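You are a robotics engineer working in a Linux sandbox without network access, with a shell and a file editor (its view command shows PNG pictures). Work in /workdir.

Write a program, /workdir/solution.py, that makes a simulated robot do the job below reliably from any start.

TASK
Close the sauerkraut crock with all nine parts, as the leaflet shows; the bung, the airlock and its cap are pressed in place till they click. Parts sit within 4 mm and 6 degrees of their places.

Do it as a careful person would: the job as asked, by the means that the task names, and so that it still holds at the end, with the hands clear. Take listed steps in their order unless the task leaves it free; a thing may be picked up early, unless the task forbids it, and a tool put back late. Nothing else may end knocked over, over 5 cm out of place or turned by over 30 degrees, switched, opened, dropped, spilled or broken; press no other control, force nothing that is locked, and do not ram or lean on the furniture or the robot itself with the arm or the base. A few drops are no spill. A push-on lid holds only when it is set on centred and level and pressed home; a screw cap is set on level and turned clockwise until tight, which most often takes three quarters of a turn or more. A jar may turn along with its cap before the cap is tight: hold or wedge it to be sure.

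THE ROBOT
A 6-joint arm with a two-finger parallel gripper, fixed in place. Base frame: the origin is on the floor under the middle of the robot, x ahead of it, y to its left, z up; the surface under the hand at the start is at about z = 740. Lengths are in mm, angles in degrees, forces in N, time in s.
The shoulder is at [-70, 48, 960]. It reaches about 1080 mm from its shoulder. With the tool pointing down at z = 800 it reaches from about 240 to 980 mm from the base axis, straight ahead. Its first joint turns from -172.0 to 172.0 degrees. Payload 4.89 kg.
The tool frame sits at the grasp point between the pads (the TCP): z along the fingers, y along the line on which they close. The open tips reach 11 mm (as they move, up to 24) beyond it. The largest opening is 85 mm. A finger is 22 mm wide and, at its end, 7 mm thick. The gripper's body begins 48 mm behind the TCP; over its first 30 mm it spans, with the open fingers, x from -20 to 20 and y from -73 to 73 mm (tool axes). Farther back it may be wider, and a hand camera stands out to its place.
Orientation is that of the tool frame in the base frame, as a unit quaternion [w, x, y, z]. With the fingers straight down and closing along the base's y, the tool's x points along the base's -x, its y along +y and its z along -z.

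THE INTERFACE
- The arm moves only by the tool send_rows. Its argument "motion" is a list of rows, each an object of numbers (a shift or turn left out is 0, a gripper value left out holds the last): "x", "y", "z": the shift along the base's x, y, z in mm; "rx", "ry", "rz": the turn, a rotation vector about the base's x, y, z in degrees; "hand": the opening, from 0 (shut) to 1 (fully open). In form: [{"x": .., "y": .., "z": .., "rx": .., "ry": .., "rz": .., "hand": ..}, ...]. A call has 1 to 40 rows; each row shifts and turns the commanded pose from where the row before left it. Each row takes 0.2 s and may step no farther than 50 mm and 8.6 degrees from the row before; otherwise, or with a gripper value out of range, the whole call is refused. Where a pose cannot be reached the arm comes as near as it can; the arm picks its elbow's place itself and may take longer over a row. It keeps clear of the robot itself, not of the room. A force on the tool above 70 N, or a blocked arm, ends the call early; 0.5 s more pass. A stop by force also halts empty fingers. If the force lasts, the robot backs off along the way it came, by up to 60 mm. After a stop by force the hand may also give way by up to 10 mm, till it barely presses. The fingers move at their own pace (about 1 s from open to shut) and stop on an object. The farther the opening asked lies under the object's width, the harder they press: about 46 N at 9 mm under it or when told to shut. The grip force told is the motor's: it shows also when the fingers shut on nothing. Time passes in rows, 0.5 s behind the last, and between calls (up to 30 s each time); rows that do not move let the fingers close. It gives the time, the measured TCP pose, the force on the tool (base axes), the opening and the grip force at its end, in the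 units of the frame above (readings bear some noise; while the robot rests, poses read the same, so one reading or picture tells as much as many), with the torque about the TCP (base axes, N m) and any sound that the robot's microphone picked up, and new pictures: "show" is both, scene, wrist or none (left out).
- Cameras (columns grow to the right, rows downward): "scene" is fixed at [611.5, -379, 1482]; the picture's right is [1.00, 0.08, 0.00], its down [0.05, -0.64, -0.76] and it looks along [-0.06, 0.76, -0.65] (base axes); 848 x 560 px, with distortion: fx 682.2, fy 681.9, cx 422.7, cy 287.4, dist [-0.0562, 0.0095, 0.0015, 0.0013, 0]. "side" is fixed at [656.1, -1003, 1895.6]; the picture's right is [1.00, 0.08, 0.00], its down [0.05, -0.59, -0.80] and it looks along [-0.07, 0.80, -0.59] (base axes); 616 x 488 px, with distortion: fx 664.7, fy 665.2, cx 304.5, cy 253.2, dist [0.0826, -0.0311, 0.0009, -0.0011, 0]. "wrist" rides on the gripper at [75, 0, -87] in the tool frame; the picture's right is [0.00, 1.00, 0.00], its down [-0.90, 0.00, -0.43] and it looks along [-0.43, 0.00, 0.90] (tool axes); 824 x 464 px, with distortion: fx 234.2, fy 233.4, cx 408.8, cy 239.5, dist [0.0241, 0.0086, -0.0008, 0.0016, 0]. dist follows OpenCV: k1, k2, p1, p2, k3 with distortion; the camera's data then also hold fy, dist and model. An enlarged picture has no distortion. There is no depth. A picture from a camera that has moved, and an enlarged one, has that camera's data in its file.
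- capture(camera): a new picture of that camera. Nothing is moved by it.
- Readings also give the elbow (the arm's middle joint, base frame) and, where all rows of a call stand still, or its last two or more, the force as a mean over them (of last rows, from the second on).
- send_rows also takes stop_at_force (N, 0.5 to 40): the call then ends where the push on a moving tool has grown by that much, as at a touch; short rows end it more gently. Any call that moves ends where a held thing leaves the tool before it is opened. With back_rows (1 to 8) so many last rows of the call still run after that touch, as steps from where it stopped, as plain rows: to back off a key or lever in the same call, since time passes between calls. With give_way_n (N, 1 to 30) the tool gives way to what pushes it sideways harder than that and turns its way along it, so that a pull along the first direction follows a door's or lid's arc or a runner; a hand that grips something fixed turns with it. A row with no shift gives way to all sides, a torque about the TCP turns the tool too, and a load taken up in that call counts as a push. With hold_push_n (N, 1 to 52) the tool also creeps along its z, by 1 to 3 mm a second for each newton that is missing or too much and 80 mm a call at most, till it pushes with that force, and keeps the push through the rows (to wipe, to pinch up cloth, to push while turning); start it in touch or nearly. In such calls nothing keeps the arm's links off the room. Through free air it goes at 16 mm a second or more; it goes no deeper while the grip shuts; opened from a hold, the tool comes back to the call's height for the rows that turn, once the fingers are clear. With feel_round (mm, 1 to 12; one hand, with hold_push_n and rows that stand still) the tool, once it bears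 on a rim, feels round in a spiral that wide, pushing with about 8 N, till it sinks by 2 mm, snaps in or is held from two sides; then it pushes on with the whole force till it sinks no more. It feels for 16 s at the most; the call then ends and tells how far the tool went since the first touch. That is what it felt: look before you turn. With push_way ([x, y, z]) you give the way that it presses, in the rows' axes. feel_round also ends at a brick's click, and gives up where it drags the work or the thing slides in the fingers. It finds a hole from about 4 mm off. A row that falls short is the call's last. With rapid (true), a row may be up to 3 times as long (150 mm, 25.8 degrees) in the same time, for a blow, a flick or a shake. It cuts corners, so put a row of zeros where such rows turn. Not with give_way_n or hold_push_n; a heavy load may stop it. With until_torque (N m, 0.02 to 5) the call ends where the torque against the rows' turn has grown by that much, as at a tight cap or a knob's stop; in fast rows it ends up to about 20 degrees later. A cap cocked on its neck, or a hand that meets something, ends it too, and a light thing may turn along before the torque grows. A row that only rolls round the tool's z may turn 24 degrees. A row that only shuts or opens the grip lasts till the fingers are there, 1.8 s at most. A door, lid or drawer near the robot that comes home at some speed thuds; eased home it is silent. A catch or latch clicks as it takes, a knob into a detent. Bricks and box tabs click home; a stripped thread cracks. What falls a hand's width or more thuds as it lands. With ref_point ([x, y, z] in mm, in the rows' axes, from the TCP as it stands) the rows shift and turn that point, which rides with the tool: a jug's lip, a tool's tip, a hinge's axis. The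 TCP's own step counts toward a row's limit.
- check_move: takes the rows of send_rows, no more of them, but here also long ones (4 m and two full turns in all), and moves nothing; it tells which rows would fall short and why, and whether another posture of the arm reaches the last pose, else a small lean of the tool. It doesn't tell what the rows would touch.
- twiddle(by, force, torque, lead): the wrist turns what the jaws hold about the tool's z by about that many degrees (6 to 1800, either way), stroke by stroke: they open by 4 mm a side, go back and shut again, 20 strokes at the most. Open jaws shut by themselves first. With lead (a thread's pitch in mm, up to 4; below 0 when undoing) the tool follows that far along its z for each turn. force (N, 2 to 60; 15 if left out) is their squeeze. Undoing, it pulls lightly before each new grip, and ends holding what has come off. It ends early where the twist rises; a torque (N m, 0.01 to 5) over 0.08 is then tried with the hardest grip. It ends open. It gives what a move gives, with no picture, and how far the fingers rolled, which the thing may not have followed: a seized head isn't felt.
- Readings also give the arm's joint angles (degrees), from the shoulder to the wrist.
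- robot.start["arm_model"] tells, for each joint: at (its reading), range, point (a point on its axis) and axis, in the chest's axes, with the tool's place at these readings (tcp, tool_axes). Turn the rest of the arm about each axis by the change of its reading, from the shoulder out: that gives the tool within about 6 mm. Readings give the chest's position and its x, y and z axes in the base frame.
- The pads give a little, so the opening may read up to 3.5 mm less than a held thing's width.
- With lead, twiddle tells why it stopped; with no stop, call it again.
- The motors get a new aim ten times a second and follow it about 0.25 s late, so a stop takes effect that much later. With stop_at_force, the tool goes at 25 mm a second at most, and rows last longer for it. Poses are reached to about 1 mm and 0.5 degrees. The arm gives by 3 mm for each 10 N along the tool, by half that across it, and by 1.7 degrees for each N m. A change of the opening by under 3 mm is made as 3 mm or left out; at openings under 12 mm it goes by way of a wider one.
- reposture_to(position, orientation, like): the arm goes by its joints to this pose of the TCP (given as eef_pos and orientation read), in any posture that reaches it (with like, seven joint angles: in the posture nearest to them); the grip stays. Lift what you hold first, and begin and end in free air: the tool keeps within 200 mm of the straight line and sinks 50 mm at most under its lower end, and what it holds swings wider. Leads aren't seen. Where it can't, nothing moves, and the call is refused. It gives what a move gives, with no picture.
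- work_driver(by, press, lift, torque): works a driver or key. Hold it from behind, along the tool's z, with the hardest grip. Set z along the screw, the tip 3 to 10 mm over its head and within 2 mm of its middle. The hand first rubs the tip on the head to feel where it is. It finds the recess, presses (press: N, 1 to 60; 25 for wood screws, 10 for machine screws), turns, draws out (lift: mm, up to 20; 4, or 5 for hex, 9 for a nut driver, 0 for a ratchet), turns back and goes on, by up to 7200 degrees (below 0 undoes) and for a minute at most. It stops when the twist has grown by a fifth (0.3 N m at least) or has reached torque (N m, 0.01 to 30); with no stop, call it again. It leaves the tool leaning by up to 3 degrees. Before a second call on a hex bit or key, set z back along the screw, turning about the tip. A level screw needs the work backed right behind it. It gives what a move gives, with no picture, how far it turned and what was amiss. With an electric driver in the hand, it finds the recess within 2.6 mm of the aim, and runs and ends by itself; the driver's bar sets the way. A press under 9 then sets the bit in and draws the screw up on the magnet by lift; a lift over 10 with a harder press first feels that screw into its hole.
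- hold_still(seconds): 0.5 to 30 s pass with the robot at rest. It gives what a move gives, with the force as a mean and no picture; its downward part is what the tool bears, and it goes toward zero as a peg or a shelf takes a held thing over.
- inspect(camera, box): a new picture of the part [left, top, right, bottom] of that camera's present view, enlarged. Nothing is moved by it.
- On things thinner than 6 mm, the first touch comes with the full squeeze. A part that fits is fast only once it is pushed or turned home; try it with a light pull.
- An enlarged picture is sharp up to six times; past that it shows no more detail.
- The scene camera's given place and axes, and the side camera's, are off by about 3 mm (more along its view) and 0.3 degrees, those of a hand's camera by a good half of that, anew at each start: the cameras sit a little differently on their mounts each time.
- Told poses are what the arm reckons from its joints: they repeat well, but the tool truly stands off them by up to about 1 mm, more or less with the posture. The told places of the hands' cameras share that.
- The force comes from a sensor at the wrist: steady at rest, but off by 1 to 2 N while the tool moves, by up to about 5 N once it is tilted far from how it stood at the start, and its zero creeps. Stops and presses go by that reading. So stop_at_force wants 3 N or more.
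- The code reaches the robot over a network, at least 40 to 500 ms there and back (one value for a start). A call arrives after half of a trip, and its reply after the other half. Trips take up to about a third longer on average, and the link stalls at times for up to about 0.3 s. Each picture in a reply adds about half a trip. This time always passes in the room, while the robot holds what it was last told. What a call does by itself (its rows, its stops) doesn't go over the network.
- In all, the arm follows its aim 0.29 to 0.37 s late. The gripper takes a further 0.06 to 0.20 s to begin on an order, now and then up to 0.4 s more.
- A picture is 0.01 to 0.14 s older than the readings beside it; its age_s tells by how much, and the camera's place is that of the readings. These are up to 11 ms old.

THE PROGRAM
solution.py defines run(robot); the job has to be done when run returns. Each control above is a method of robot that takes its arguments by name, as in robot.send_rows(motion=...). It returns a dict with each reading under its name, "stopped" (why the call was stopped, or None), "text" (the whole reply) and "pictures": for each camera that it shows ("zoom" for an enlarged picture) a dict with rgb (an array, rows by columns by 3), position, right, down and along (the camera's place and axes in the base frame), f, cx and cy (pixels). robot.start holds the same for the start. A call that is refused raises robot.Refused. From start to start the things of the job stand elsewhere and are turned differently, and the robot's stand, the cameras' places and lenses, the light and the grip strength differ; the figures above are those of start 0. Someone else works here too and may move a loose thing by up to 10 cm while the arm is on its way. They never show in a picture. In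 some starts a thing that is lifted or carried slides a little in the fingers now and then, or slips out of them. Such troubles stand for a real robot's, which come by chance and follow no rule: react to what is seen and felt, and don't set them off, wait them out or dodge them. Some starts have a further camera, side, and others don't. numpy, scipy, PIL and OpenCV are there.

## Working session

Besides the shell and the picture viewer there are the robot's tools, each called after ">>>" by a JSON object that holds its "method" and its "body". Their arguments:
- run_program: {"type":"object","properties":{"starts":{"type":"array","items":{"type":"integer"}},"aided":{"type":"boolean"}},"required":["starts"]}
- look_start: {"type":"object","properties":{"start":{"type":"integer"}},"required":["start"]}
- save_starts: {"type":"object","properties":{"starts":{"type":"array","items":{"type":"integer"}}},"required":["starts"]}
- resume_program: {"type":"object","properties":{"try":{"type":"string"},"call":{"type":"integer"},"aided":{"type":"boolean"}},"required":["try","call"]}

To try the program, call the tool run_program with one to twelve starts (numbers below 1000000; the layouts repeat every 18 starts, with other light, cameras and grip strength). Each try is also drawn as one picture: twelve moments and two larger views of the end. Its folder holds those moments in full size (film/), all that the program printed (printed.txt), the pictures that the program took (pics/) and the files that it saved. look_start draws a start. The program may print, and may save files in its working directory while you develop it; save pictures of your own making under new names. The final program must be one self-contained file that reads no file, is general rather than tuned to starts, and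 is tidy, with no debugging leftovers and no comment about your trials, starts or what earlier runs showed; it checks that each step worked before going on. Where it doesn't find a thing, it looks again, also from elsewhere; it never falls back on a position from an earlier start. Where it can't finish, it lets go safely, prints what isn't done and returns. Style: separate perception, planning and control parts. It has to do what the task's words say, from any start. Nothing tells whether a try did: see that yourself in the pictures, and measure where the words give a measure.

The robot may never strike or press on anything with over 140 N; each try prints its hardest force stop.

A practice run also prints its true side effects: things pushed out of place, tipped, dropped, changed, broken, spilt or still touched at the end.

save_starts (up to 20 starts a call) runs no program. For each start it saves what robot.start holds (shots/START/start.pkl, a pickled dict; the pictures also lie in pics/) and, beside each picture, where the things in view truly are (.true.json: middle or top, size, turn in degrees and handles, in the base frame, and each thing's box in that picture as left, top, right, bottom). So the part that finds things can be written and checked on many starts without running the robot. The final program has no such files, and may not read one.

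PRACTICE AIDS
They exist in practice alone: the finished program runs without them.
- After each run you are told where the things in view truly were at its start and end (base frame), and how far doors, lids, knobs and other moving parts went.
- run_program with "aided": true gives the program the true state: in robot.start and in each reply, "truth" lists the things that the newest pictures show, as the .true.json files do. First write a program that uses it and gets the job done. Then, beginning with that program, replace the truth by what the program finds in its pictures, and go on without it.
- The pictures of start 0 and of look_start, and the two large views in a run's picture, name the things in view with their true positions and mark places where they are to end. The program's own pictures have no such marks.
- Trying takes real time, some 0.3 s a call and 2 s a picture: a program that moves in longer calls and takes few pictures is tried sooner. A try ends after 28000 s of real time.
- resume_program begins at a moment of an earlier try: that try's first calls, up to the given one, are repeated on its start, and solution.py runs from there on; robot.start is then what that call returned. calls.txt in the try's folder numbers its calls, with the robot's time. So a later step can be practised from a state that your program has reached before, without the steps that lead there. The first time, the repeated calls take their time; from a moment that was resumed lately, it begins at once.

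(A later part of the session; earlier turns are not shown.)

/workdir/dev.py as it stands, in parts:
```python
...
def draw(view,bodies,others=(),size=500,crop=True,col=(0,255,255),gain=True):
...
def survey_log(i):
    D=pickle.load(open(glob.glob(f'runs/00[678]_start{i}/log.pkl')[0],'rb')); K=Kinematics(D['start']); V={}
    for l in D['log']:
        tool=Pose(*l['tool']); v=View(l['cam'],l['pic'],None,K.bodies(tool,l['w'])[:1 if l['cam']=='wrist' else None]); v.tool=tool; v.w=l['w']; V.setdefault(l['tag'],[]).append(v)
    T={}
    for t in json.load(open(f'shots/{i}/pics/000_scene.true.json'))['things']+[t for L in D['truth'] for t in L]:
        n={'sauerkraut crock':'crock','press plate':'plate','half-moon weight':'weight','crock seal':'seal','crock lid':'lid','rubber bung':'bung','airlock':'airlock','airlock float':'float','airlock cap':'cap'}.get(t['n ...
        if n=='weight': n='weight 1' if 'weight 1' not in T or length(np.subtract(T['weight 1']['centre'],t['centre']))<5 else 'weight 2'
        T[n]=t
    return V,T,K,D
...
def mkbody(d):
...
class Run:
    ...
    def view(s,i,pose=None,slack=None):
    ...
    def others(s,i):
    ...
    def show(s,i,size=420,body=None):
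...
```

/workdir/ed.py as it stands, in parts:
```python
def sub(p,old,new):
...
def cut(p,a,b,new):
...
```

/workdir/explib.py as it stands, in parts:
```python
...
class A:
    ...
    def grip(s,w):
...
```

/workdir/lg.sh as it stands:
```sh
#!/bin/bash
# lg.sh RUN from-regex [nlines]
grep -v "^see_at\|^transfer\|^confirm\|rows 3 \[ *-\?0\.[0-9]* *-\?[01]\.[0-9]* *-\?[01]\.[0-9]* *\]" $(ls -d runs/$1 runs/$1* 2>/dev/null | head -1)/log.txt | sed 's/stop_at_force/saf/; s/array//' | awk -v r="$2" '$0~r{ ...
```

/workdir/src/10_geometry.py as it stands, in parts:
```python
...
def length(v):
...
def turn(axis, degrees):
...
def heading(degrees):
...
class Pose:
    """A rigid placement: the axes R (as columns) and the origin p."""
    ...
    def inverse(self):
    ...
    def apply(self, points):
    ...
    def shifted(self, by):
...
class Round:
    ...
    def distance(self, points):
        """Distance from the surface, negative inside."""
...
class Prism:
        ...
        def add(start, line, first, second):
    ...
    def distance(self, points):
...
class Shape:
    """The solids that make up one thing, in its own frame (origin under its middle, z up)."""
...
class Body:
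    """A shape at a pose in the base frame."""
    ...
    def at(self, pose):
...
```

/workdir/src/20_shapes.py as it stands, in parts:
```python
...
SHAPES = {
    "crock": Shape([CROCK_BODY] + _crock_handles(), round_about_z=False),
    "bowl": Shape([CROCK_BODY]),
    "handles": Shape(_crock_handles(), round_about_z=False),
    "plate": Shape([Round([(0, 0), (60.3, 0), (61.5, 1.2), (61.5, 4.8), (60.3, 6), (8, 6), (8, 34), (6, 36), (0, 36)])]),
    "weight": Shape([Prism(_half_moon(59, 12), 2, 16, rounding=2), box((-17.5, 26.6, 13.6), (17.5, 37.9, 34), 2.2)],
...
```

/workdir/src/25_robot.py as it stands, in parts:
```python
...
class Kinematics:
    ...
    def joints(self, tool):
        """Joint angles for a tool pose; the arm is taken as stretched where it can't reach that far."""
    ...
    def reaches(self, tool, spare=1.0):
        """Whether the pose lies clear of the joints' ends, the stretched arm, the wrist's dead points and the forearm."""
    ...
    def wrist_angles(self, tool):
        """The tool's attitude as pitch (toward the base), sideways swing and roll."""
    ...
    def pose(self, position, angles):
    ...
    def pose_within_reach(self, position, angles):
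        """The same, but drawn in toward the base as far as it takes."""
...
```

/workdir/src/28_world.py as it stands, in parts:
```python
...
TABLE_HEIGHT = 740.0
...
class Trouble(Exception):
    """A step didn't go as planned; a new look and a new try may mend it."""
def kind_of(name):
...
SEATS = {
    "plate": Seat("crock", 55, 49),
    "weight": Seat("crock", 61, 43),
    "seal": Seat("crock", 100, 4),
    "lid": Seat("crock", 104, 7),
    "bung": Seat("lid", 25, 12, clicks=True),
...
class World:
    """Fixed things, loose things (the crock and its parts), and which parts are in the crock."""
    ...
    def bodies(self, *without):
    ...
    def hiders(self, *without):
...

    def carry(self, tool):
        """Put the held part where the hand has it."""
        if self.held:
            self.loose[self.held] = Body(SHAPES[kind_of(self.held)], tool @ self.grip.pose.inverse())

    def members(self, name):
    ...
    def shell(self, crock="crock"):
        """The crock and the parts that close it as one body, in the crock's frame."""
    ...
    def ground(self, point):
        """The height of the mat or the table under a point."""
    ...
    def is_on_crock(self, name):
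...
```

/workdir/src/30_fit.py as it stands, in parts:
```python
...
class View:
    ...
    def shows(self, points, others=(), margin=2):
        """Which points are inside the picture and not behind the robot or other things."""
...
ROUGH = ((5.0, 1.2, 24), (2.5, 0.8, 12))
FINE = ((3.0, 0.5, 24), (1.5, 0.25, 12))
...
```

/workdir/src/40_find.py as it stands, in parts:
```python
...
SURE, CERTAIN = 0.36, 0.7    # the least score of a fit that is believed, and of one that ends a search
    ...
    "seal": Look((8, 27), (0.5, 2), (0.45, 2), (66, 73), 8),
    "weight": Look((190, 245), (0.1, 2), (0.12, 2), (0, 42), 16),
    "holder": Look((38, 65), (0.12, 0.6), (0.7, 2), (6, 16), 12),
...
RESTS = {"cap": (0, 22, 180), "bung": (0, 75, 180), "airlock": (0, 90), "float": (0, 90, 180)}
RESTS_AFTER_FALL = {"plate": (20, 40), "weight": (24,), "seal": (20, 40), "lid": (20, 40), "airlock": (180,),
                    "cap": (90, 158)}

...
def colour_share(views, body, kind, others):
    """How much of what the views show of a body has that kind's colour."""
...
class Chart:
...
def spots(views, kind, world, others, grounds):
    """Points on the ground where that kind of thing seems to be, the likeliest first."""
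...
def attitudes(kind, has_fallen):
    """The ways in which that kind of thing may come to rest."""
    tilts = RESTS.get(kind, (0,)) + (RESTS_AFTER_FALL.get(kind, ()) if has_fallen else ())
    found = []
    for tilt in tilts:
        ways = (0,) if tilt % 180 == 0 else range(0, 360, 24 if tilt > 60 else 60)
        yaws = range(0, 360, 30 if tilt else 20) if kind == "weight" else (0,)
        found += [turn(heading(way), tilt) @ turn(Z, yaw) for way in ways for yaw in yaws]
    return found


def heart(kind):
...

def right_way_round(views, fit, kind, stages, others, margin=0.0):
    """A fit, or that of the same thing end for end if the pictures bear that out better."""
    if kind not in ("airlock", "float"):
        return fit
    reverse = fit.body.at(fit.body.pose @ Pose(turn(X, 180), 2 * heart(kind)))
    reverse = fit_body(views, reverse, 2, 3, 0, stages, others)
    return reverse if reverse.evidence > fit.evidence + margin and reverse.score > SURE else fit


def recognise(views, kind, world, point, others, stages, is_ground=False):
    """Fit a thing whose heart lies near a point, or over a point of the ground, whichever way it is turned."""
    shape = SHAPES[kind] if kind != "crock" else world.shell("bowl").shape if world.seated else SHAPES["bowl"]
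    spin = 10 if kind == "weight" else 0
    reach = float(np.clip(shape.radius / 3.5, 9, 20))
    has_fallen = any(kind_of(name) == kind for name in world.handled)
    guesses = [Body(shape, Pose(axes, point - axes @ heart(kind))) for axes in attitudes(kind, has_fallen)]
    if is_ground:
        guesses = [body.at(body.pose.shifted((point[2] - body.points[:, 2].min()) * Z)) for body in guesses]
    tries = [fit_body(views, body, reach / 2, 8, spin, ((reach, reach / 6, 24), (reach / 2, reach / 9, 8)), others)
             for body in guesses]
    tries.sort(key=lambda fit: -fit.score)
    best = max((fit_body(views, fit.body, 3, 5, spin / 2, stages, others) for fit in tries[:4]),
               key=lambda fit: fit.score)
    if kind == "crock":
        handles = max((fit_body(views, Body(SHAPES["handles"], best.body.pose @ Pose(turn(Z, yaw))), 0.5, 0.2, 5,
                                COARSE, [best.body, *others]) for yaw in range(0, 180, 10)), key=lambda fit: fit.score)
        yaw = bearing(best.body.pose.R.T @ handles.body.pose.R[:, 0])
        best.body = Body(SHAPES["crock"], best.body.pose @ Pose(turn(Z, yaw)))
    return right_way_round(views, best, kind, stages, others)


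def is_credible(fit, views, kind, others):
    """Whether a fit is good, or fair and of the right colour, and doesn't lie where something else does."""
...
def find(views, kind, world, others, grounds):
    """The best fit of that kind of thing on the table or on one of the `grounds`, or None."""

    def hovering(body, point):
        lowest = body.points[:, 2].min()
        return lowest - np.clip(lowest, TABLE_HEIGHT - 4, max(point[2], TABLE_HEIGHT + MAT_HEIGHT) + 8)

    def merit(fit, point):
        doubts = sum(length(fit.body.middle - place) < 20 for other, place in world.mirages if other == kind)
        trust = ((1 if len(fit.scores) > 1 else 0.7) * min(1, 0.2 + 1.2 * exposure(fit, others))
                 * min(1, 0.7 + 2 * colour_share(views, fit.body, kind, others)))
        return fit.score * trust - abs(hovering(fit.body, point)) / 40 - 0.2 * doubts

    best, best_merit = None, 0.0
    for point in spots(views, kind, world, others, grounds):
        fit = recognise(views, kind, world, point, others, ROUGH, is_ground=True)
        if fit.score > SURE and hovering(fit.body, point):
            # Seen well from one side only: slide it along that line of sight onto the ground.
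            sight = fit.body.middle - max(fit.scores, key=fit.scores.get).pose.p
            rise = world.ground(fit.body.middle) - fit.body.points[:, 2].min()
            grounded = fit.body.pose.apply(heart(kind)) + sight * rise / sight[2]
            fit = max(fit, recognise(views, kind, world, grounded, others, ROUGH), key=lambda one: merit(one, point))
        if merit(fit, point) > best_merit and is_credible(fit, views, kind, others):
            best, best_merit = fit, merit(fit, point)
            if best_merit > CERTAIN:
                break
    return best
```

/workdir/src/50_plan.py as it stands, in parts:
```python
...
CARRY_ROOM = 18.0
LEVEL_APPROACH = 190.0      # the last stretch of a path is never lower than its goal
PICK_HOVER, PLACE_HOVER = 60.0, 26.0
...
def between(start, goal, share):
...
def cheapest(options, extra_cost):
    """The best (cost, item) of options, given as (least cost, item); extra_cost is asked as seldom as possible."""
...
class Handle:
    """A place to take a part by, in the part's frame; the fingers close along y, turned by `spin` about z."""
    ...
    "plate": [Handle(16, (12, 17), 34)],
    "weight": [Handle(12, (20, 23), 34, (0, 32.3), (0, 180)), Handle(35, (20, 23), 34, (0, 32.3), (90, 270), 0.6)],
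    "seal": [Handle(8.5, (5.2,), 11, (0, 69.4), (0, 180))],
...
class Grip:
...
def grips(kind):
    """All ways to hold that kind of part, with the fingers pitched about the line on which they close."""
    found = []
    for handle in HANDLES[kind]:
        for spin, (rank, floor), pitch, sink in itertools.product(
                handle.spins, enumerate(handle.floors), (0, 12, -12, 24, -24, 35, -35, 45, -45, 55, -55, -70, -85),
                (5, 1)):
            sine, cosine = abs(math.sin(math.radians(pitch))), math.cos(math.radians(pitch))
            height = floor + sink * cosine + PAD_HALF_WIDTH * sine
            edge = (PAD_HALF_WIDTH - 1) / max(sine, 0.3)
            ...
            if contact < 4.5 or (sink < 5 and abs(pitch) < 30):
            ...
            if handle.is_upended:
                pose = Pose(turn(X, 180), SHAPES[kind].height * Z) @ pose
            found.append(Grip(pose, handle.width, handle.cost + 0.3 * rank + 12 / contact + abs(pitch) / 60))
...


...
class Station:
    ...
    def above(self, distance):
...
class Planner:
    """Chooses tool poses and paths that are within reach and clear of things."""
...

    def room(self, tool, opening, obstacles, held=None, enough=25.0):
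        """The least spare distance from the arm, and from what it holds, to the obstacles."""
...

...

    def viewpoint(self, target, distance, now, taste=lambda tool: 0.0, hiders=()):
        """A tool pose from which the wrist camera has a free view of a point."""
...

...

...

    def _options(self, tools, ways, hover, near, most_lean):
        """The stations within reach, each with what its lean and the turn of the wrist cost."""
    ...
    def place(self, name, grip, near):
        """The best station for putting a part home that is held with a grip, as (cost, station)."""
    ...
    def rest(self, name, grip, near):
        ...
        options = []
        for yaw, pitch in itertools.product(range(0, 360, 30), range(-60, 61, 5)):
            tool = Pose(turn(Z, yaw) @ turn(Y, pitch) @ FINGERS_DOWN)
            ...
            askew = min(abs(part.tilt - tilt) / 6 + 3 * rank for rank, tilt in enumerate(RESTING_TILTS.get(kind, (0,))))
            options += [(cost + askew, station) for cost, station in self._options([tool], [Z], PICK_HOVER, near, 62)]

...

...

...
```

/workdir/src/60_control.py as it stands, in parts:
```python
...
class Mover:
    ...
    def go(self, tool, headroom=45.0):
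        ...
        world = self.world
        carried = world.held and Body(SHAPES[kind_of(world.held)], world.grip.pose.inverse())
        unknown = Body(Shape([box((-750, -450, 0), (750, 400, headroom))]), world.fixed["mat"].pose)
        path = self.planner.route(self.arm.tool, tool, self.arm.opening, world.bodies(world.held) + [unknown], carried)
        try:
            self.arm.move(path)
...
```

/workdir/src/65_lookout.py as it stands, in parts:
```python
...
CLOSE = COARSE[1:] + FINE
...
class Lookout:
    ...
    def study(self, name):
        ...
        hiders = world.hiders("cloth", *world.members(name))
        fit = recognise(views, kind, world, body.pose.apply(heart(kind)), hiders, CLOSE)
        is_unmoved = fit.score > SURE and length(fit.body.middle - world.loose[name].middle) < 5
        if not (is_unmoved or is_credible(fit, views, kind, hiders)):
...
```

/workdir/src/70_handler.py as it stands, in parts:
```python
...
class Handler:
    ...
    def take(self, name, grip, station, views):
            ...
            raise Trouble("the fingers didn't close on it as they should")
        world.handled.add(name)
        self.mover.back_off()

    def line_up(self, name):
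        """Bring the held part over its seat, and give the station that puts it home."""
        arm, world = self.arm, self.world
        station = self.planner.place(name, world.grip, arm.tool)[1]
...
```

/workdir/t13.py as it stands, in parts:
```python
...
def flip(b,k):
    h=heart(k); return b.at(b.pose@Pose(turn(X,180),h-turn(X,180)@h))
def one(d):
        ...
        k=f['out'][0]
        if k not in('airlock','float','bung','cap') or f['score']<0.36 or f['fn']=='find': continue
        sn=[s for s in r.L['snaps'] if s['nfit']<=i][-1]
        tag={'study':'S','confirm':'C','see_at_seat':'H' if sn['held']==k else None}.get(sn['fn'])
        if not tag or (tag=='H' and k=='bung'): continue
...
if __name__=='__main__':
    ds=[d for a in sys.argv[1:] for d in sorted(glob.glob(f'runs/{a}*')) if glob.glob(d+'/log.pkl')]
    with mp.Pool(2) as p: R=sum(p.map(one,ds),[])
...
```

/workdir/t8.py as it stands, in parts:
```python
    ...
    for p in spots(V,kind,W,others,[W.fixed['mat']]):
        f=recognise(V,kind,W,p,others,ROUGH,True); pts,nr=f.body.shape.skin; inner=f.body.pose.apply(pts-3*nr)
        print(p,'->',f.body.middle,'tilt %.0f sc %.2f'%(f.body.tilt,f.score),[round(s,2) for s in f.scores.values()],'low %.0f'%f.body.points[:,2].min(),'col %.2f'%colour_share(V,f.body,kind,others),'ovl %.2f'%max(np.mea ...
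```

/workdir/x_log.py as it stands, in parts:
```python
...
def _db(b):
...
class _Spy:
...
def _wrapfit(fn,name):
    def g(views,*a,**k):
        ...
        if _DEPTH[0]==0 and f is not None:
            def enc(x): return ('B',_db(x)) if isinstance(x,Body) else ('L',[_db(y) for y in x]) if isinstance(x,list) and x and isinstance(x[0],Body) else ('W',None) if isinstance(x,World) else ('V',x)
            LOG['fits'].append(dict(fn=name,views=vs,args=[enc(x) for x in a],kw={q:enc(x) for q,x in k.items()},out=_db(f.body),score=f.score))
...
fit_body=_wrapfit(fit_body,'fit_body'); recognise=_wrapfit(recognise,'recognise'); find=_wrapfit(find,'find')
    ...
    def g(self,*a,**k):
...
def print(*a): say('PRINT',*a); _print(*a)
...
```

```bash
cd /workdir; ./lg.sh 021_start52 "^take plate" 22 | cut -c1-170; echo; ./lg.sh 021_start44 "^take weight 1" 26 | cut -c1-170; echo;  ./lg.sh 021_start50 "^take airlock" 26 | cut -c1-170 | tail -14
```

```text
take plate [call 26, cpu 53]
   #27 t71.5 rows 7 [ 22.  -13.7 -27.7]   -> [408.8 662.  849.6] F [0.  0.1 0.3] w 85.10 0.00  
  fit25 fit_body plate v [17, 18, 19, 20] 0.77 [0.71, 0.8, 0.74, 0.8] mid [409.  662.4 770.7] tilt 0.1 yaw 0.0 moved [ 0.1 -0.2  0. ] 0.1deg
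   #30 t74.3 rows 2 [0. 0. 0.] hand 34.0  -> [408.8 662.  849.6] F [-0.1  0.1  0.4] w 33.40 0.00  
   #31 t75.8 rows 3 [  0.2   0.4 -20.2]   -> [409.  662.7 828.9] F [-0.2  0.2  0.2] w 33.40 0.00  
   #32 t78.8 rows 10 [  0.   -0.3 -39.5]  {'saf': 6} -> [408.7 662.1 789.8] F [-0.2  0.1  0.3] w 33.40 0.10  
   #34 t82.4 rows 3 [ 0.1  0.1 18. ]   -> [408.9 662.1 807.5] F [ 0.2  0.3 -0.8] w 16.00 56.50  
   #35 t84.3 rows 5 [ 0.1  0.3 41.9]   -> [409.1 662.5 850.4] F [-0.1  0.2 -0.7] w 16.00 56.40  
put plate [call 35, cpu 53]
line_up plate [call 35, cpu 53]
   #36 t87.2 rows 9 [  48.9 -109.4   68.9]   -> [457.7 553.1 918.6] F [ 0.2  0.  -0. ] w 46.40 0.10  {'heard': 'thud'}
INJECT plate 3 9
TROUBLE in line_up let go
PRINT plate: let go
recover let go [call 36, cpu 53]
   #37 t89.1 rows 2 [0. 0. 0.] hand 85.0  -> [457.7 553.1 918.6] F [0.1 0.3 0. ] w 85.10 0.00  
fetch plate [call 37, cpu 53]
search plate [call 37, cpu 53]
   #38 t92.7 rows 13 [ 24.8 -14.2 152.2]   -> [ 483.   539.3 1070.9] F [-0.1  0.2 -0. ] w 85.10 0.10  
spot plate [call 40, cpu 54]
  fit26 find plate v [21, 22] 0.81 [0.78, 0.84] mid [424.4 624.6 770.9] tilt 0.3 yaw -0.1 
study plate [call 40, cpu 55]

take weight 1 [call 104, cpu 67]
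   #105 t185.6 rows 7 [-25.9 -10.2 -18.4]   -> [350.6 420.9 847.8] F [ 0.8 -1.  -0.3] w 85.30 0.00  
  fit42 fit_body weight v [45, 46, 47, 48] 0.63 [0.8, 0.25, 0.73, 0.75] mid [357.  419.8 758.2] tilt 7.3 yaw 28.0 moved [ 0.3 -0.1  0.2] 0.0deg
   #108 t188.0 rows 2 [0. 0. 0.] hand 30.0  -> [350.6 420.9 847.8] F [ 1.1 -1.  -0.1] w 30.40 0.00  
   #109 t189.3 rows 3 [  2.8  -0.4 -19.9]   -> [353.4 420.6 827.3] F [ 0.7 -0.3  0.3] w 30.40 0.00  
   #110 t192.0 rows 10 [  5.   -1.  -39.1]  {'saf': 6} -> [358.6 420.  788.6] F [ 0.3 -0.9 -0.5] w 30.40 0.10  
   #112 t195.7 rows 4 [-2.4  0.3 17.8]   -> [356.3 420.4 806.7] F [ 0.7 -0.6 -2.4] w 12.50 49.70  
   #113 t197.4 rows 5 [-5.4  0.5 41. ]   -> [350.8 420.9 847.6] F [ 0.6 -0.7 -2.6] w 12.50 50.00  
put weight 1 [call 113, cpu 67]
line_up weight 1 [call 113, cpu 67]
   #114 t200.2 rows 10 [125.6 -89.6  79.2]   -> [476.3 330.5 926.8] F [ 0.1 -0.1 -0.1] w 42.40 0.00  {'heard': 'thud'}
INJECT weight 1 4 8
TROUBLE in line_up let go
PRINT weight 1: let go
recover let go [call 114, cpu 67]
   #115 t201.9 rows 2 [0. 0. 0.] hand 85.0  -> [476.2 330.7 926.9] F [-0.2  0.3 -0.3] w 85.30 0.00  
fetch weight 1 [call 115, cpu 67]
search weight 1 [call 115, cpu 67]
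   #116 t205.2 rows 12 [-22.6 -17.4 131.9]   -> [ 453.9  314.6 1058.8] F [ 0.5  0.2 -0.6] w 85.30 0.00  
spot weight 1 [call 118, cpu 68]
  fit43 find weight v [49, 50] 0.73 [0.69, 0.84] mid [409.1 410.7 760.5] tilt 5.9 yaw 72.8 
study weight 1 [call 118, cpu 71]
   #119 t211.7 rows 12 [ -38.8  118.6 -192.7]   -> [415.2 432.2 866.3] F [ 0.5 -0.2 -0.4] w 85.30 0.10  
  fit44 recognise weight v [51, 52] 0.79 [0.79, 0.82] mid [408.8 410.8 761.6] tilt 11.6 yaw 70.7 
   grip pitch 0 w 35 p [-0.  32.3 43.4] lean 12 open 53
take weight 1 [call 121, cpu 73]

INJECT airlock 10 29
TROUBLE in line_up let go
PRINT airlock: let go
recover let go [call 390, cpu 116]
   #391 t873.0 rows 2 [0. 0. 0.] hand 85.0  -> [695.1 277.7 986.7] F [ 0.7 -0.8  0.1] w 84.80 0.00  
fetch airlock [call 391, cpu 116]
search airlock [call 391, cpu 116]
TROUBLE in search no clear way for the arm
PRINT airlock: no clear way for the arm
recover no clear way for the arm [call 391, cpu 117]
   #392 t874.7 rows 2 [0. 0. 0.] hand 85.0  -> [695.1 277.7 986.7] F [ 0.6 -0.8  0.1] w 84.80 0.00  
fetch airlock [call 392, cpu 117]
study airlock [call 392, cpu 117]
TROUBLE in study no clear way for the arm
```

```bash
cd /workdir && export OMP_NUM_THREADS=1; cat > t15.py <<'E'
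# replay the last failing route of a run
from dev import *
def world_at(r,sn):
    W=World(); W.fixed={k:mkbody(b) for k,b in sn['fixed'].items()}; W.loose={k:mkbody(b) for k,b in sn['loose'].items()}; W.seated=list(sn['seated'])
    W.held=sn['held']; W.grip=sn['grip'] and Grip(Pose(*sn['grip'][0]),sn['grip'][1],1,2); return W,Planner(W,r.K,np.array([611,-379,1482.]))
if __name__=='__main__':
  for n in sys.argv[1:]:
    r=Run(n); sn=[s for s in r.L['snaps'] if s['fn'] in('line_up','study')][-1]; W,P=world_at(r,sn); tool=Pose(*sn['tool'])
    print(n,sn['fn'],sn['args'],'held',W.held,tool.p,'w',sn['w'],'joints',r.K.joints(tool),'reach',r.K.reaches(tool,.3))
    held=W.held and Body(SHAPES[kind_of(W.held)],W.grip.pose.inverse())
    print('  room',{k:round(P.room(tool,sn['w'],[b],held),1) for k,b in {**W.fixed,**W.loose}.items() if k!=W.held and P.room(tool,sn['w'],[b],held)<25})
    if W.held:
        st=P.place(W.held,W.grip,tool)[1]; g=st.above(SEATS[kind_of(W.held)].entry+PLACE_HOVER); print('  goal',g.p,r.K.joints(g),P.room(g,sn['w'],W.bodies(W.held),held))
E
python3 t15.py 021_start52 021_start42 021_start44 021_start50;  grep -n "TROUBLE" runs/021_start44/log.txt | sed -n 3,6p; grep -B12 -m1 "no clear" runs/021_start44/log.txt | cut -c1-150
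```

```text
021_start52 line_up ['plate'] held plate [425.  623.9 854.2] w 16.0 joints [ 49.08  39.34  80.03 119.24  90.3  -92.23] reach True
  room {'crock': 6.1}
  goal [482.56 497.74 923.6 ] [ 37.91  26.49  89.87 115.98  90.24 -57.63] 25.0
021_start42 line_up ['weight 2'] held weight 2 [511.3 589.2 854. ] w 36.0 joints [ 42.3   41.5   76.37 118.44  90.44  -3.75] reach True
  room {'crock': 18.3}
  goal [580.46 467.15 925.28] [ 30.82  31.9   81.24 113.48  89.85 -14.16] 25.0
021_start44 line_up ['weight 1'] held weight 1 [400.3 397.2 850.6] w 35.9 joints [  33.62   14.94  124.99  150.18   88.   -126.9 ] reach True
  room {'crock': 24.9}
  goal [472.81 329.54 922.66] [  22.5     8.2   118.01  133.69   87.03 -103.27] 25.0
021_start50 study ['airlock'] held None [695.1 277.7 986.7] w 84.8 joints [ 24.76  43.81  55.62  75.06 127.7   50.31] reach True
  room {'airlock': 23.4}
120:TROUBLE in confirm it has been moved
128:TROUBLE in study it isn't where it was
192:TROUBLE in line_up let go
221:TROUBLE in line_up no clear way for the arm
  fit45 fit_body weight v [51, 52, 53, 54] 0.64 [0.64, 0.76, 0.59, 0.7] mid [409.1 409.6 764.7] tilt 10.4 yaw 71.0 moved [ 0.3 -1.2  3.1] 1.3deg
   #125 t221.1 rows 2 [0. 0. 0.] hand 53.0  -> [398.8 397.9 846.9] F [ 0.   1.3 -0.7] w 53.30 0.10  
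   #126 t222.4 rows 3 [  4.1   1.7 -16.7]   -> [402.5 398.9 829.8] F [-0.3  0.3 -0.5] w 53.30 0.00  
   #127 t225.1 rows 10 [  6.2   6.3 -38.8]  {'stop_at_force': 6} -> [409.  405.8 791.7] F [0.  0.6 0.2] w 53.30 0.10  
   #128 t226.5 rows 3 [-0.2 -0.5 -0.5]   -> [408.3 404.4 790.7] F [ 0.1  0.7 -0.4] w 53.30 0.00  
   #129 t227.8 rows 3 [0.3 0.6 0.2]   -> [409.2 405.6 790.6] F [-0.   0.4 -0.4] w 53.30 0.00  
   #130 t229.1 rows 3 [-0.4 -0.3  0.3]   -> [408.1 405.5 791. ] F [ 0.2  0.5 -0.6] w 53.30 0.10  
   #131 t231.2 rows 3 [0. 0. 0.] hand 25.0  -> [408.1 405.3 791.1] F [ 0.3  0.3 -0.2] w 35.90 49.50  
   #132 t232.6 rows 3 [-2.4 -2.6 17.6]   -> [405.9 402.7 808.1] F [ 0.1  0.5 -2.9] w 35.90 49.30  
   #133 t234.3 rows 5 [-5.9 -5.9 41.7]   -> [400.3 397.2 850.6] F [-0.2  0.4 -2.6] w 35.90 49.70  
put weight 1 [call 133, cpu 73]
line_up weight 1 [call 133, cpu 73]
TROUBLE in line_up no clear way for the arm
```

```bash
cd /workdir && export OMP_NUM_THREADS=1; ./lg.sh 021_start36 "INJECT weight 1" 40 | grep -v "^recover\|^PRINT\|^fetch\|^take\|^study" | cut -c1-170 | sed -n 3,22p; grep "fit.*weight" runs/021_start36/log.txt | tail -2 | cut -c1-150; ls runs/021_start47/film; python3 - <<'E'
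from dev import *
r=Run('021_start36'); n=len(r.fits)-1; a=r.show(n,330)
im=cv2.imread(sorted(glob.glob('runs/021_start47/film/*'))[-1]); print(im.shape)
r=Run('021_start47'); p=np.array([349,462,817.]); b=Body(SHAPES['seal'],Pose(None,p))
vs=[r.view(i) for i in range(len(r.L['views'])-14,len(r.L['views']))]; vs=[v for v in vs if v.shows(p[None])[0]]
c=[draw(v,[b],size=330) for v in vs[:4]]
while len(c)<4: c.append(0*a[0])
while len(a)<4: a.append(0*a[0])
cv2.imwrite('v/a.png',np.vstack([np.hstack(a[:4]),np.hstack(c)]))
E
```

```text
   #118 t241.9 rows 2 [0. 0. 0.] hand 85.0  -> [491.1 369.3 922.9] F [0.1 0.3 0.3] w 84.90 0.20  
search weight 1 [call 118, cpu 90]
   #119 t245.3 rows 12 [-19.9 -15.5 135.9]   -> [ 470.7  353.9 1058.6] F [ 0.3  0.3 -0.4] w 84.90 0.00  
spot weight 1 [call 121, cpu 90]
  fit42 find weight v [59, 60] 0.69 [0.6, 0.78] mid [419.2 461.4 773.6] tilt 22.2 yaw -146.3 
   #122 t251.4 rows 12 [ -35.1  124.  -179.4]   -> [435.8 478.1 879.4] F [ 0.5  0.2 -0.3] w 84.90 0.20  
  fit43 recognise weight v [61, 62] 0.68 [0.71, 0.66] mid [420.6 459.6 776.8] tilt 21.6 yaw -146.2 
   grip pitch 0 w 35 p [ 0.  32.3 43.4] lean 22 open 53
   #125 t258.9 rows 18 [-45.  -30.9 -22.4]   -> [390.2 447.2 857.7] F [ 0.1 -0.6  1.1] w 84.90 0.00  
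  fit44 fit_body weight v [61, 62, 63, 64] 0.66 [0.71, 0.65, 0.61, 0.67] mid [420.6 459.2 776.5] tilt 21.7 yaw -146.2 moved [ 0.  -0.4 -0.3] 0.1deg
   #128 t261.2 rows 2 [0. 0. 0.] hand 53.0  -> [390.1 447.2 857.7] F [ 0.1 -0.6  1. ] w 52.70 0.10  
   #129 t262.6 rows 3 [  7.2   3.1 -19.6]   -> [396.9 449.2 837.6] F [-0.7 -0.7  1.6] w 52.70 0.10  
   #130 t265.4 rows 10 [ 13.3   8.  -36.6]  {'saf': 6} -> [410.5 458.  800.5] F [-0.2 -1.1  1. ] w 52.70 0.10  
   #133 t270.5 rows 2 [0. 0. 0.] hand 53.0  -> [410.6 457.4 800.6] F [-0.1 -1.   1.2] w 52.70 0.00  
TROUBLE in take the fingers didn't close on it as they should
   #134 t272.1 rows 4 [-5.9 -3.1 16.7]   -> [404.3 453.9 817.8] F [-0.1 -0.5  0.4] w 52.70 0.10  
   #135 t273.9 rows 5 [-13.5  -7.1  38.9]   -> [390.9 446.5 856.7] F [ 0.1 -1.1  0.8] w 52.70 0.00  
   #136 t275.7 rows 2 [0. 0. 0.] hand 85.0  -> [390.9 446.5 856.7] F [ 0.1 -0.8  0.7] w 85.20 0.00  
   #137 t278.7 rows 10 [ 9.6 24.3 25.4]   -> [400.3 471.3 882.4] F [-0.2 -0.5 -0.5] w 85.20 0.10  
  fit45 recognise weight v [65, 66] 0.64 [0.59, 0.69] mid [420.4 458.5 776.3] tilt 21.7 yaw -146.1 
  fit55 recognise weight v [85, 86] 0.65 [0.6, 0.69] mid [420.2 458.5 776.2] tilt 21.7 yaw -146.1 
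  fit56 fit_body weight v [85, 86, 87, 88] 0.63 [0.58, 0.68, 0.6, 0.67] mid [420.5 459.  776.5] tilt 21.7 yaw -146.2 moved [0.3 0.6 0.3] 0.2deg
00_0s.png
01_52s.png
02_77s.png
03_99s.png
04_127s.png
05_163s.png
06_219s.png
07_271s.png
08_337s.png
09_424s.png
10_535s.png
11_650s.png
(400, 640, 3)
```

View /workdir/v/a.png

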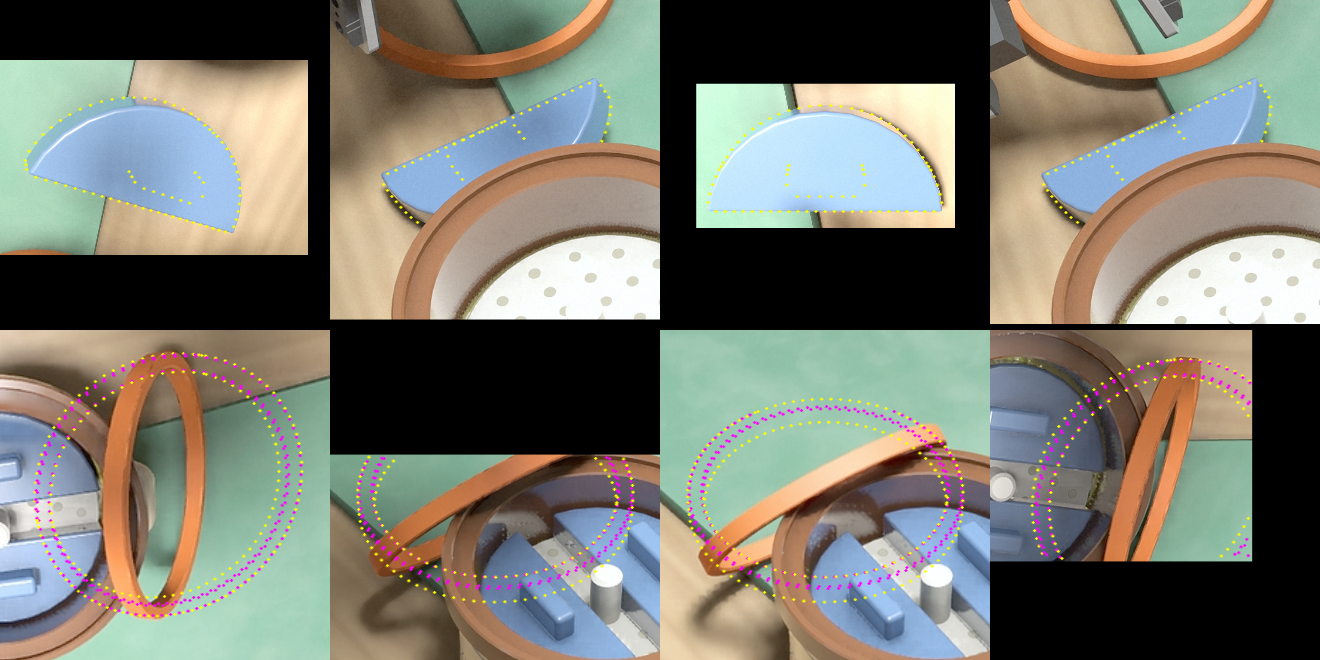

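```bash
cd /workdir && export OMP_NUM_THREADS=1 && python3 - <<'E'
from ed import *
cut('50_plan.py','    def room(self','    def viewpoint(','''    def rooms(self, tool, opening, obstacles, held=None, enough=25.0):
        """The spare distance from the arm, and from what it holds, to each obstacle."""
        points, need = self.kinematics.points(tool, opening)
        if held is not None:
            points = np.vstack([points, tool.apply(held.points)])
            need = np.r_[need, np.zeros(len(points) - len(need))]
        return np.array([np.min(body.distance(points, need + enough) - need, initial=enough) for body in obstacles])

    def room(self, tool, opening, obstacles, enough=25.0):
        return float(np.min(self.rooms(tool, opening, obstacles, enough=enough), initial=enough))

    def sidestep(self, tool, opening, obstacles, held, wanted):
        """The pose beside this one from which the hand rises most freely."""

        def crowding(pose):
            rooms = np.array([self.rooms(pose.shifted(up * Z), opening, obstacles, held, wanted) for up in (0, 25, 50)])
            return np.sum(wanted - rooms) + length(pose.p - tool.p) / 15

        beside = [tool.shifted(step * heading(way)) for step in (15, 30) for way in range(0, 360, 45)]
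        return cheapest([(length(pose.p - tool.p) / 15, pose) for pose in beside if self.kinematics.reaches(pose, 0.3)]
                        + [(0.0, tool)], crowding)[1]

    def _paths(self, start, goal):
        """Paths between two tool poses, the lowest first. In the later ones the wrist is straight while it rolls."""
        first, last = (self.kinematics.wrist_angles(pose) for pose in (start, goal))
        count = int(max(length(goal.p - start.p) / 35, np.abs(last - first).max() / 6)) + 1
        heights = np.arange(min(start.p[2], goal.p[2]), TABLE_HEIGHT + 480, 25)
        for is_straight, height, ramp in itertools.product((False, True), heights, (1e-6, 0.2)):
            shares = np.linspace(0, 1, (2 * count + 8 if is_straight else count) + 1)
            path = []
            for share in shares[1:-1] if ramp > 0.1 else shares:
                position = start.p + share * (goal.p - start.p)
                wanted = max(height, goal.p[2] - max(0, length((goal.p - position)[:2]) - LEVEL_APPROACH))
                position[2] += max(0, wanted - position[2]) * min(1, max(min(share, 1 - share), 1e-6) / ramp)
                attitude = first + (np.clip(2 * share - 0.5, 0, 1) if is_straight else share) * (last - first)
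                if is_straight:
                    attitude[1] = np.interp(share, (0, 0.25, 0.75, 1), (first[1], 90, 90, last[1]))
                path.append(self.kinematics.pose_within_reach(position, attitude))
            path = [start, *path, goal]
            yield [between(a, b, share) for a, b in zip(path, path[1:])
                   for share in np.linspace(0, 1, int(length(b.p - a.p) / 40) + 2)[1:]]

    def route(self, start, goal, opening, obstacles, held=None):
        """The lowest clear path between two tool poses. `held` is a body in the tool's frame."""

        def is_clear(pose):
            need = np.min([rooms - 2 + 0.12 * length(pose.p - end) for end, rooms in ends], axis=0)
            return (self.kinematics.reaches(pose, 0.3 * wanted / CARRY_ROOM)
                    and np.all(self.rooms(pose, opening, obstacles, held) >= np.minimum(need, wanted)))

        first = self.sidestep(start, opening, obstacles, held, CARRY_ROOM / 2)
        for wanted in (CARRY_ROOM, CARRY_ROOM / 2, 2.0):
            ends = [(pose.p, self.rooms(pose, opening, obstacles, held)) for pose in (first, goal)]
            for path in self._paths(first, goal):
                if all(map(is_clear, path)):
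                    return path if first is start else [first, *path]
        raise Trouble("no clear way for the arm")

''')
sub('50_plan.py','''            return np.sum(wanted - rooms) + length(pose.p - tool.p) / 15
''','''            return np.sum(wanted - rooms)
''')
sub('50_plan.py','''35, (20, 23), 34, (0, 32.3), (90, 270), 0.6)],''','''35, (20, 23), 34, (0, 32.3), (90, 270), 0.6),
               Handle(51, (19, 23), 34, (0, 35.5), (0, 180), cost=9, is_upended=True)],''')
sub('50_plan.py','Pose(turn(X, 180), SHAPES[kind].height * Z) @ pose','Pose(turn(Y, 180), SHAPES[kind].height * Z) @ pose')
sub('50_plan.py','range(-60, 61, 5)','range(-80, 81, 5)')
sub('50_plan.py','self._options([tool], [Z], PICK_HOVER, near, 62)','self._options([tool], [Z], PICK_HOVER, near, 82)')
sub('60_control.py','''        carried = world.held and Body(SHAPES[kind_of(world.held)], world.grip.pose.inverse())
''','')
sub('60_control.py','''        path = self.planner.route(self.arm.tool, tool, self.arm.opening, world.bodies(world.held) + [unknown], carried)
''','''        obstacles = world.bodies(world.held) + [unknown]
        path = self.planner.route(self.arm.tool, tool, self.arm.opening, obstacles, world.load())
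''')
sub('28_world.py','''    def carry(self, tool):
        """Put the held part where the hand has it."""
        if self.held:
            self.loose[self.held] = Body(SHAPES[kind_of(self.held)], tool @ self.grip.pose.inverse())
''','''    def load(self):
        """The held part in the tool's frame, or None."""
        return self.held and Body(SHAPES[kind_of(self.held)], self.grip.pose.inverse())

    def carry(self, tool):
        """Put the held part where the hand has it."""
        if self.held:
            self.loose[self.held] = self.load().at(tool @ self.load().pose)

    def may_have_fallen(self, kind):
        return any(kind_of(name) == kind and name not in self.seated for name in self.handled)
''')
sub('70_handler.py','''        world.handled.add(name)
''','''        world.handled.add(name)
        if not world.is_on_crock(name):     # rise on a slant where something overhangs it
            halfway = station.above(PICK_HOVER / 2)
            aside = self.planner.sidestep(halfway, arm.opening, world.hiders(name), world.load(), 5)
            self.mover.way_out = self.mover.way_out + aside.p - halfway.p
''')
# ---- finder
sub('40_find.py','''(0, 42), 16),''','''(0, 42), 16, (0, 35.5, 9)),''')
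sub('40_find.py','''"weight": (24,), "seal": (20, 40), "lid": (20, 40), "airlock": (180,),
                    "cap": (90, 158)}''','''"weight": (24, 162), "seal": (20, 40), "lid": (20, 40), "airlock": (180,),
                    "cap": (90, 158)}''')
sub('40_find.py','''range(0, 360, 24 if tilt > 60 else 60)''','''range(0, 360, 24 if 60 < tilt < 120 else 60)''')
cut('40_find.py','def right_way_round(','''    tries = [fit_body''','''def grounded(body, height):
    return body.at(body.pose.shifted((height - body.points[:, 2].min()) * Z))


def guesses_at(point, kind, world, is_ground=False):
    """How a thing may lie whose heart is at a point, or over a point of the ground."""
    shape = SHAPES[kind] if kind != "crock" else world.shell("bowl").shape if world.seated else SHAPES["bowl"]
    guesses = [Body(shape, Pose(axes, point - axes @ heart(kind)))
               for axes in attitudes(kind, world.may_have_fallen(kind))]
    return [grounded(body, point[2]) for body in guesses] if is_ground else guesses


def guesses_leaning(views, kind, world, others):
    """How a part may lean against the crock; those poses in which the views show its colour best."""
    crock, guesses = world.loose["crock"], []
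    for way, tilt in itertools.product(range(0, 360, 12), range(35, 80, 10)):
        body = Body(SHAPES[kind], Pose(turn(heading(way + 90), tilt), crock.middle + 190 * heading(way)))
        body = grounded(body, world.ground(crock.middle + 150 * heading(way)))
        for _ in range(3):
            body = body.at(body.pose.shifted(-heading(way) * crock.distance(body.points[::3], 200).min()))
        guesses.append(body)
    return sorted(guesses, key=lambda guess: -colour_share(views, guess, kind, others))[:12]


def right_way_round(views, fit, kind, stages, others, margin=0.0):
    """A fit, or that of the same thing end for end if the pictures bear that out better."""
    if kind not in ("airlock", "float", "weight"):
        return fit
    reverse = fit.body.at(fit.body.pose @ Pose(turn(Y, 180), 2 * heart(kind)[2] * Z))
    reverse = fit_body(views, reverse, 2, 3, 0, stages, others)
    return reverse if reverse.evidence > fit.evidence + margin and reverse.score > SURE else fit


def recognise(views, kind, guesses, others, stages):
    """The best fit that comes of the guesses."""
    spin = 10 if kind == "weight" else 0
    reach = float(np.clip(guesses[0].shape.radius / 3.5, 9, 20))
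''')
cut('40_find.py','''    best, best_merit = None, 0.0''','''@@END@@''' ,'') if False else None
s=open('src/40_find.py').read(); i=s.index('    best, best_merit = None, 0.0')
s=s[:i]+'''    def candidates():
        for point in spots(views, kind, world, others, grounds):
            fit = recognise(views, kind, guesses_at(point, kind, world, is_ground=True), others, ROUGH)
            yield fit, point
            if fit.score > SURE and hovering(fit.body, point):
                # Seen well from one side only: slide it along that line of sight onto the ground.
                sight = fit.body.middle - max(fit.scores, key=fit.scores.get).pose.p
                rise = world.ground(fit.body.middle) - fit.body.points[:, 2].min()
                slid = fit.body.pose.apply(heart(kind)) + sight * rise / sight[2]
                yield recognise(views, kind, guesses_at(slid, kind, world), others, ROUGH), point
        if kind in ("plate", "seal", "lid") and world.may_have_fallen(kind):
            guesses = guesses_leaning(views, kind, world, others)
            yield recognise(views, kind, guesses, others, ROUGH), world.loose["crock"].pose.p

    best, best_merit = None, 0.0
    for fit, point in candidates():
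        if fit.score > best_merit and merit(fit, point) > best_merit and is_credible(fit, views, kind, others):
            best, best_merit = fit, merit(fit, point)
            if best_merit > CERTAIN:
                break
    return best
'''
open('src/40_find.py','w').write(s)
sub('65_lookout.py','''        fit = recognise(views, kind, world, body.pose.apply(heart(kind)), hiders, CLOSE)
''','''        guesses = guesses_at(body.pose.apply(heart(kind)), kind, world)
        fit = recognise(views, kind, [guesses[0].at(body.pose), *guesses], hiders, CLOSE)
''')
s=open('t8.py').read().replace("recognise(V,kind,W,p,others,ROUGH,True)","recognise(V,kind,guesses_at(p,kind,W,True),others,ROUGH)"); open('t8.py','w').write(s)
s=open('t13.py').read().replace("turn(X,180),h-turn(X,180)@h","turn(Y,180),h-turn(Y,180)@h").replace("k not in('airlock','float','bung','cap')","k not in('weight',)").replace("sn['held']==k","kind_of(sn['held'] or 'x')==k"); open('t13.py','w').write(s)
s=open('x_log.py').read().replace("('L',[_db(y) for y in x]) if isinstance(x,list) and x and isinstance(x[0],Body)","('V',None) if name=='recognise' and x is a[1] else ('L',[_db(y) for y in x]) if isinstance(x,list) and x and isinstance(x[0],Body)"); open('x_log.py','w').write(s)
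E
grep -n "self.room(" src/*.py | cut -c1-150 | head -12; python3 t13.py 017 018 021 | cut -c1-400
```

```text
src/50_plan.py:192:            if self.room(tool, FULL_OPENING, self.world.bodies()) < CARRY_ROOM:
src/50_plan.py:218:        if self.room(station.tool, grip.width, close[1:], enough=1) < -grip.leeway:
src/50_plan.py:223:            if best > 0.6 * rank and self.room(station.tool, opening, close, enough=1) >= -grip.leeway:
src/50_plan.py:224:                room = min(self.room(station.above(up), opening, others, enough=9) for up in (0, 20, hover))
src/50_plan.py:310:                           lambda option: 25 - self.room(option.tool, FULL_OPENING, obstacles))[1]
('weight', 'C', 'up') 58 ev -16 -16 -15 -14 -14 -12 -10 -8 -7 -5 -5 -5 -3 -2 -1 0 3 4 4 5 5 5 5 6 6 6 7 7 8 8 9 9 9 11 11 12 13 13 13 15 15 15 16 16 16 17 17 18 19 20 20 23 24 28 31 33 34 36
     sc -11 -11 -10 -10 -10 -9 -9 -7 -6 -6 -5 -6 -6 -4 -3 -4 -3 -5 -3 -5 4 -5 -3 -4 -3 -1 -4 -2 -4 -4 -3 -9 -3 -3 -2 -1 -2 -3 -2 -6 -2 -2 -1 -1 -2 -1 -1 0 -1 -2 -1 1 -1 4 3 5 4 6
     worst [('021/36', 50), ('021/36', 54), ('021/36', 52)]
('weight', 'H', 'up') 45 ev -6 -4 -3 -3 -3 -2 -1 1 1 1 2 3 3 4 4 4 5 5 5 5 5 6 6 6 6 7 7 7 7 7 8 8 8 8 8 9 9 10 10 11 11 11 11 12 12
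     sc -8 -6 -6 -6 -5 -5 -6 -3 -6 -3 -0 -6 -6 -2 -2 1 -4 -2 -3 -4 -4 -2 -2 -4 -1 1 -2 -3 -2 -1 -1 -2 -3 -1 -1 1 -3 0 6 -1 -0 5 1 1 8
     worst [('017/53', 34), ('018/40', 45), ('018/40', 43)]
('weight', 'S', 'up') 77 ev -31 -15 -9 -9 -8 -7 -7 -7 -7 -5 -4 -4 -3 -3 -3 -2 -1 -1 -1 -1 0 0 1 1 1 1 1 2 2 3 3 3 3 4 4 4 4 5 5 5 5 5 6 6 6 6 7 7 7 7 7 7 7 7 8 9 9 9 9 9 9 9 10 10 10 10 10 10 11 11 11 12 12 13 16 17 17
     sc -26 -12 -11 -11 -11 -11 -10 -10 -17 -9 -8 -8 -5 -7 -3 -3 -3 -5 -5 -6 -4 -3 -3 -5 1 -6 -5 -2 -7 -4 -2 -2 -2 -2 -4 -1 -6 -3 -3 -8 -1 -6 -2 -2 -4 -6 -1 -8 -10 -0 -5 -3 -4 -1 1 -5 -1 -1 -2 -1 -0 -0 -1 0 -3 -2 -2 2 2 -1 2 -0 -7 -5 4 -2 7
     worst [('018/37', 46), ('021/44', 41), ('021/36', 53)]
```

```bash
cd /workdir && export OMP_NUM_THREADS=1 && cat > t16.py <<'E'
from dev import *
import multiprocessing as mp
H=Shape([SHAPES['weight'].solids[1]],False); S=Shape([SHAPES['weight'].solids[0]],False)
def one(d):
    r=Run(d); out=[]
    for i,f in enumerate(r.fits):
        k=f['out'][0]
        if k!='weight' or f['score']<0.36 or f['fn']=='find': continue
        sn=[s for s in r.L['snaps'] if s['nfit']<=i][-1]
        if sn['fn']!='study': continue
        V,a,kw,b=r.fit(i); o=r.others(i)
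        A=fit_body(V,Body(H,b.pose),0.3,0.3,0.3,FINE[:1],[Body(S,b.pose),*o])
        out.append((A.score,max(A.scores.values()),d[5:].replace('_start','/'),i,b.tilt))
    return out
if __name__=='__main__':
    ds=[d for a in sys.argv[1:] for d in sorted(glob.glob(f'runs/{a}*')) if glob.glob(d+'/log.pkl')]
    with mp.Pool(2) as p: R=sum(p.map(one,ds),[])
    R.sort(); print(len(R)); print(' | '.join('%.2f %.2f %s %d t%.0f'%x for x in R[:20])); print(' '.join('%.0f'%(100*x[0]) for x in R[20:]))
E
python3 t16.py 015 016 017 018 021
```

```text
136
0.24 0.47 021/36 53 t22 | 0.24 0.47 021/36 49 t22 | 0.24 0.47 021/36 47 t22 | 0.24 0.47 021/36 45 t22 | 0.24 0.47 021/36 55 t22 | 0.25 0.48 021/36 51 t22 | 0.26 0.27 016/29 43 t15 | 0.28 0.49 021/36 43 t22 | 0.35 0.63 015/23 37 t1 | 0.35 0.66 018/44 31 t11 | 0.47 0.51 021/42 39 t13 | 0.48 0.54 018/39 42 t1 | 0.50 0.74 018/37 37 t0 | 0.50 0.52 015/19 30 t1 | 0.53 0.58 018/40 40 t5 | 0.55 0.85 018/36 47 t4 | 0.55 0.72 017/51 31 t10 | 0.55 0.58 015/23 30 t0 | 0.57 0.77 021/50 37 t15 | 0.59 0.67 016/31 37 t2
59 59 60 60 61 61 62 63 63 63 63 64 64 64 64 64 65 65 66 67 68 68 68 69 69 70 70 70 71 71 71 72 72 72 72 73 73 73 73 73 74 74 74 74 74 74 74 75 75 75 75 75 75 76 76 76 76 76 76 76 77 77 77 78 78 78 78 78 78 79 79 79 79 80 80 80 80 80 80 80 80 81 81 81 82 82 82 82 82 82 83 83 83 83 84 84 84 84 84 85 85 85 85 85 85 85 86 86 87 87 87 89 89 90 92 92
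```

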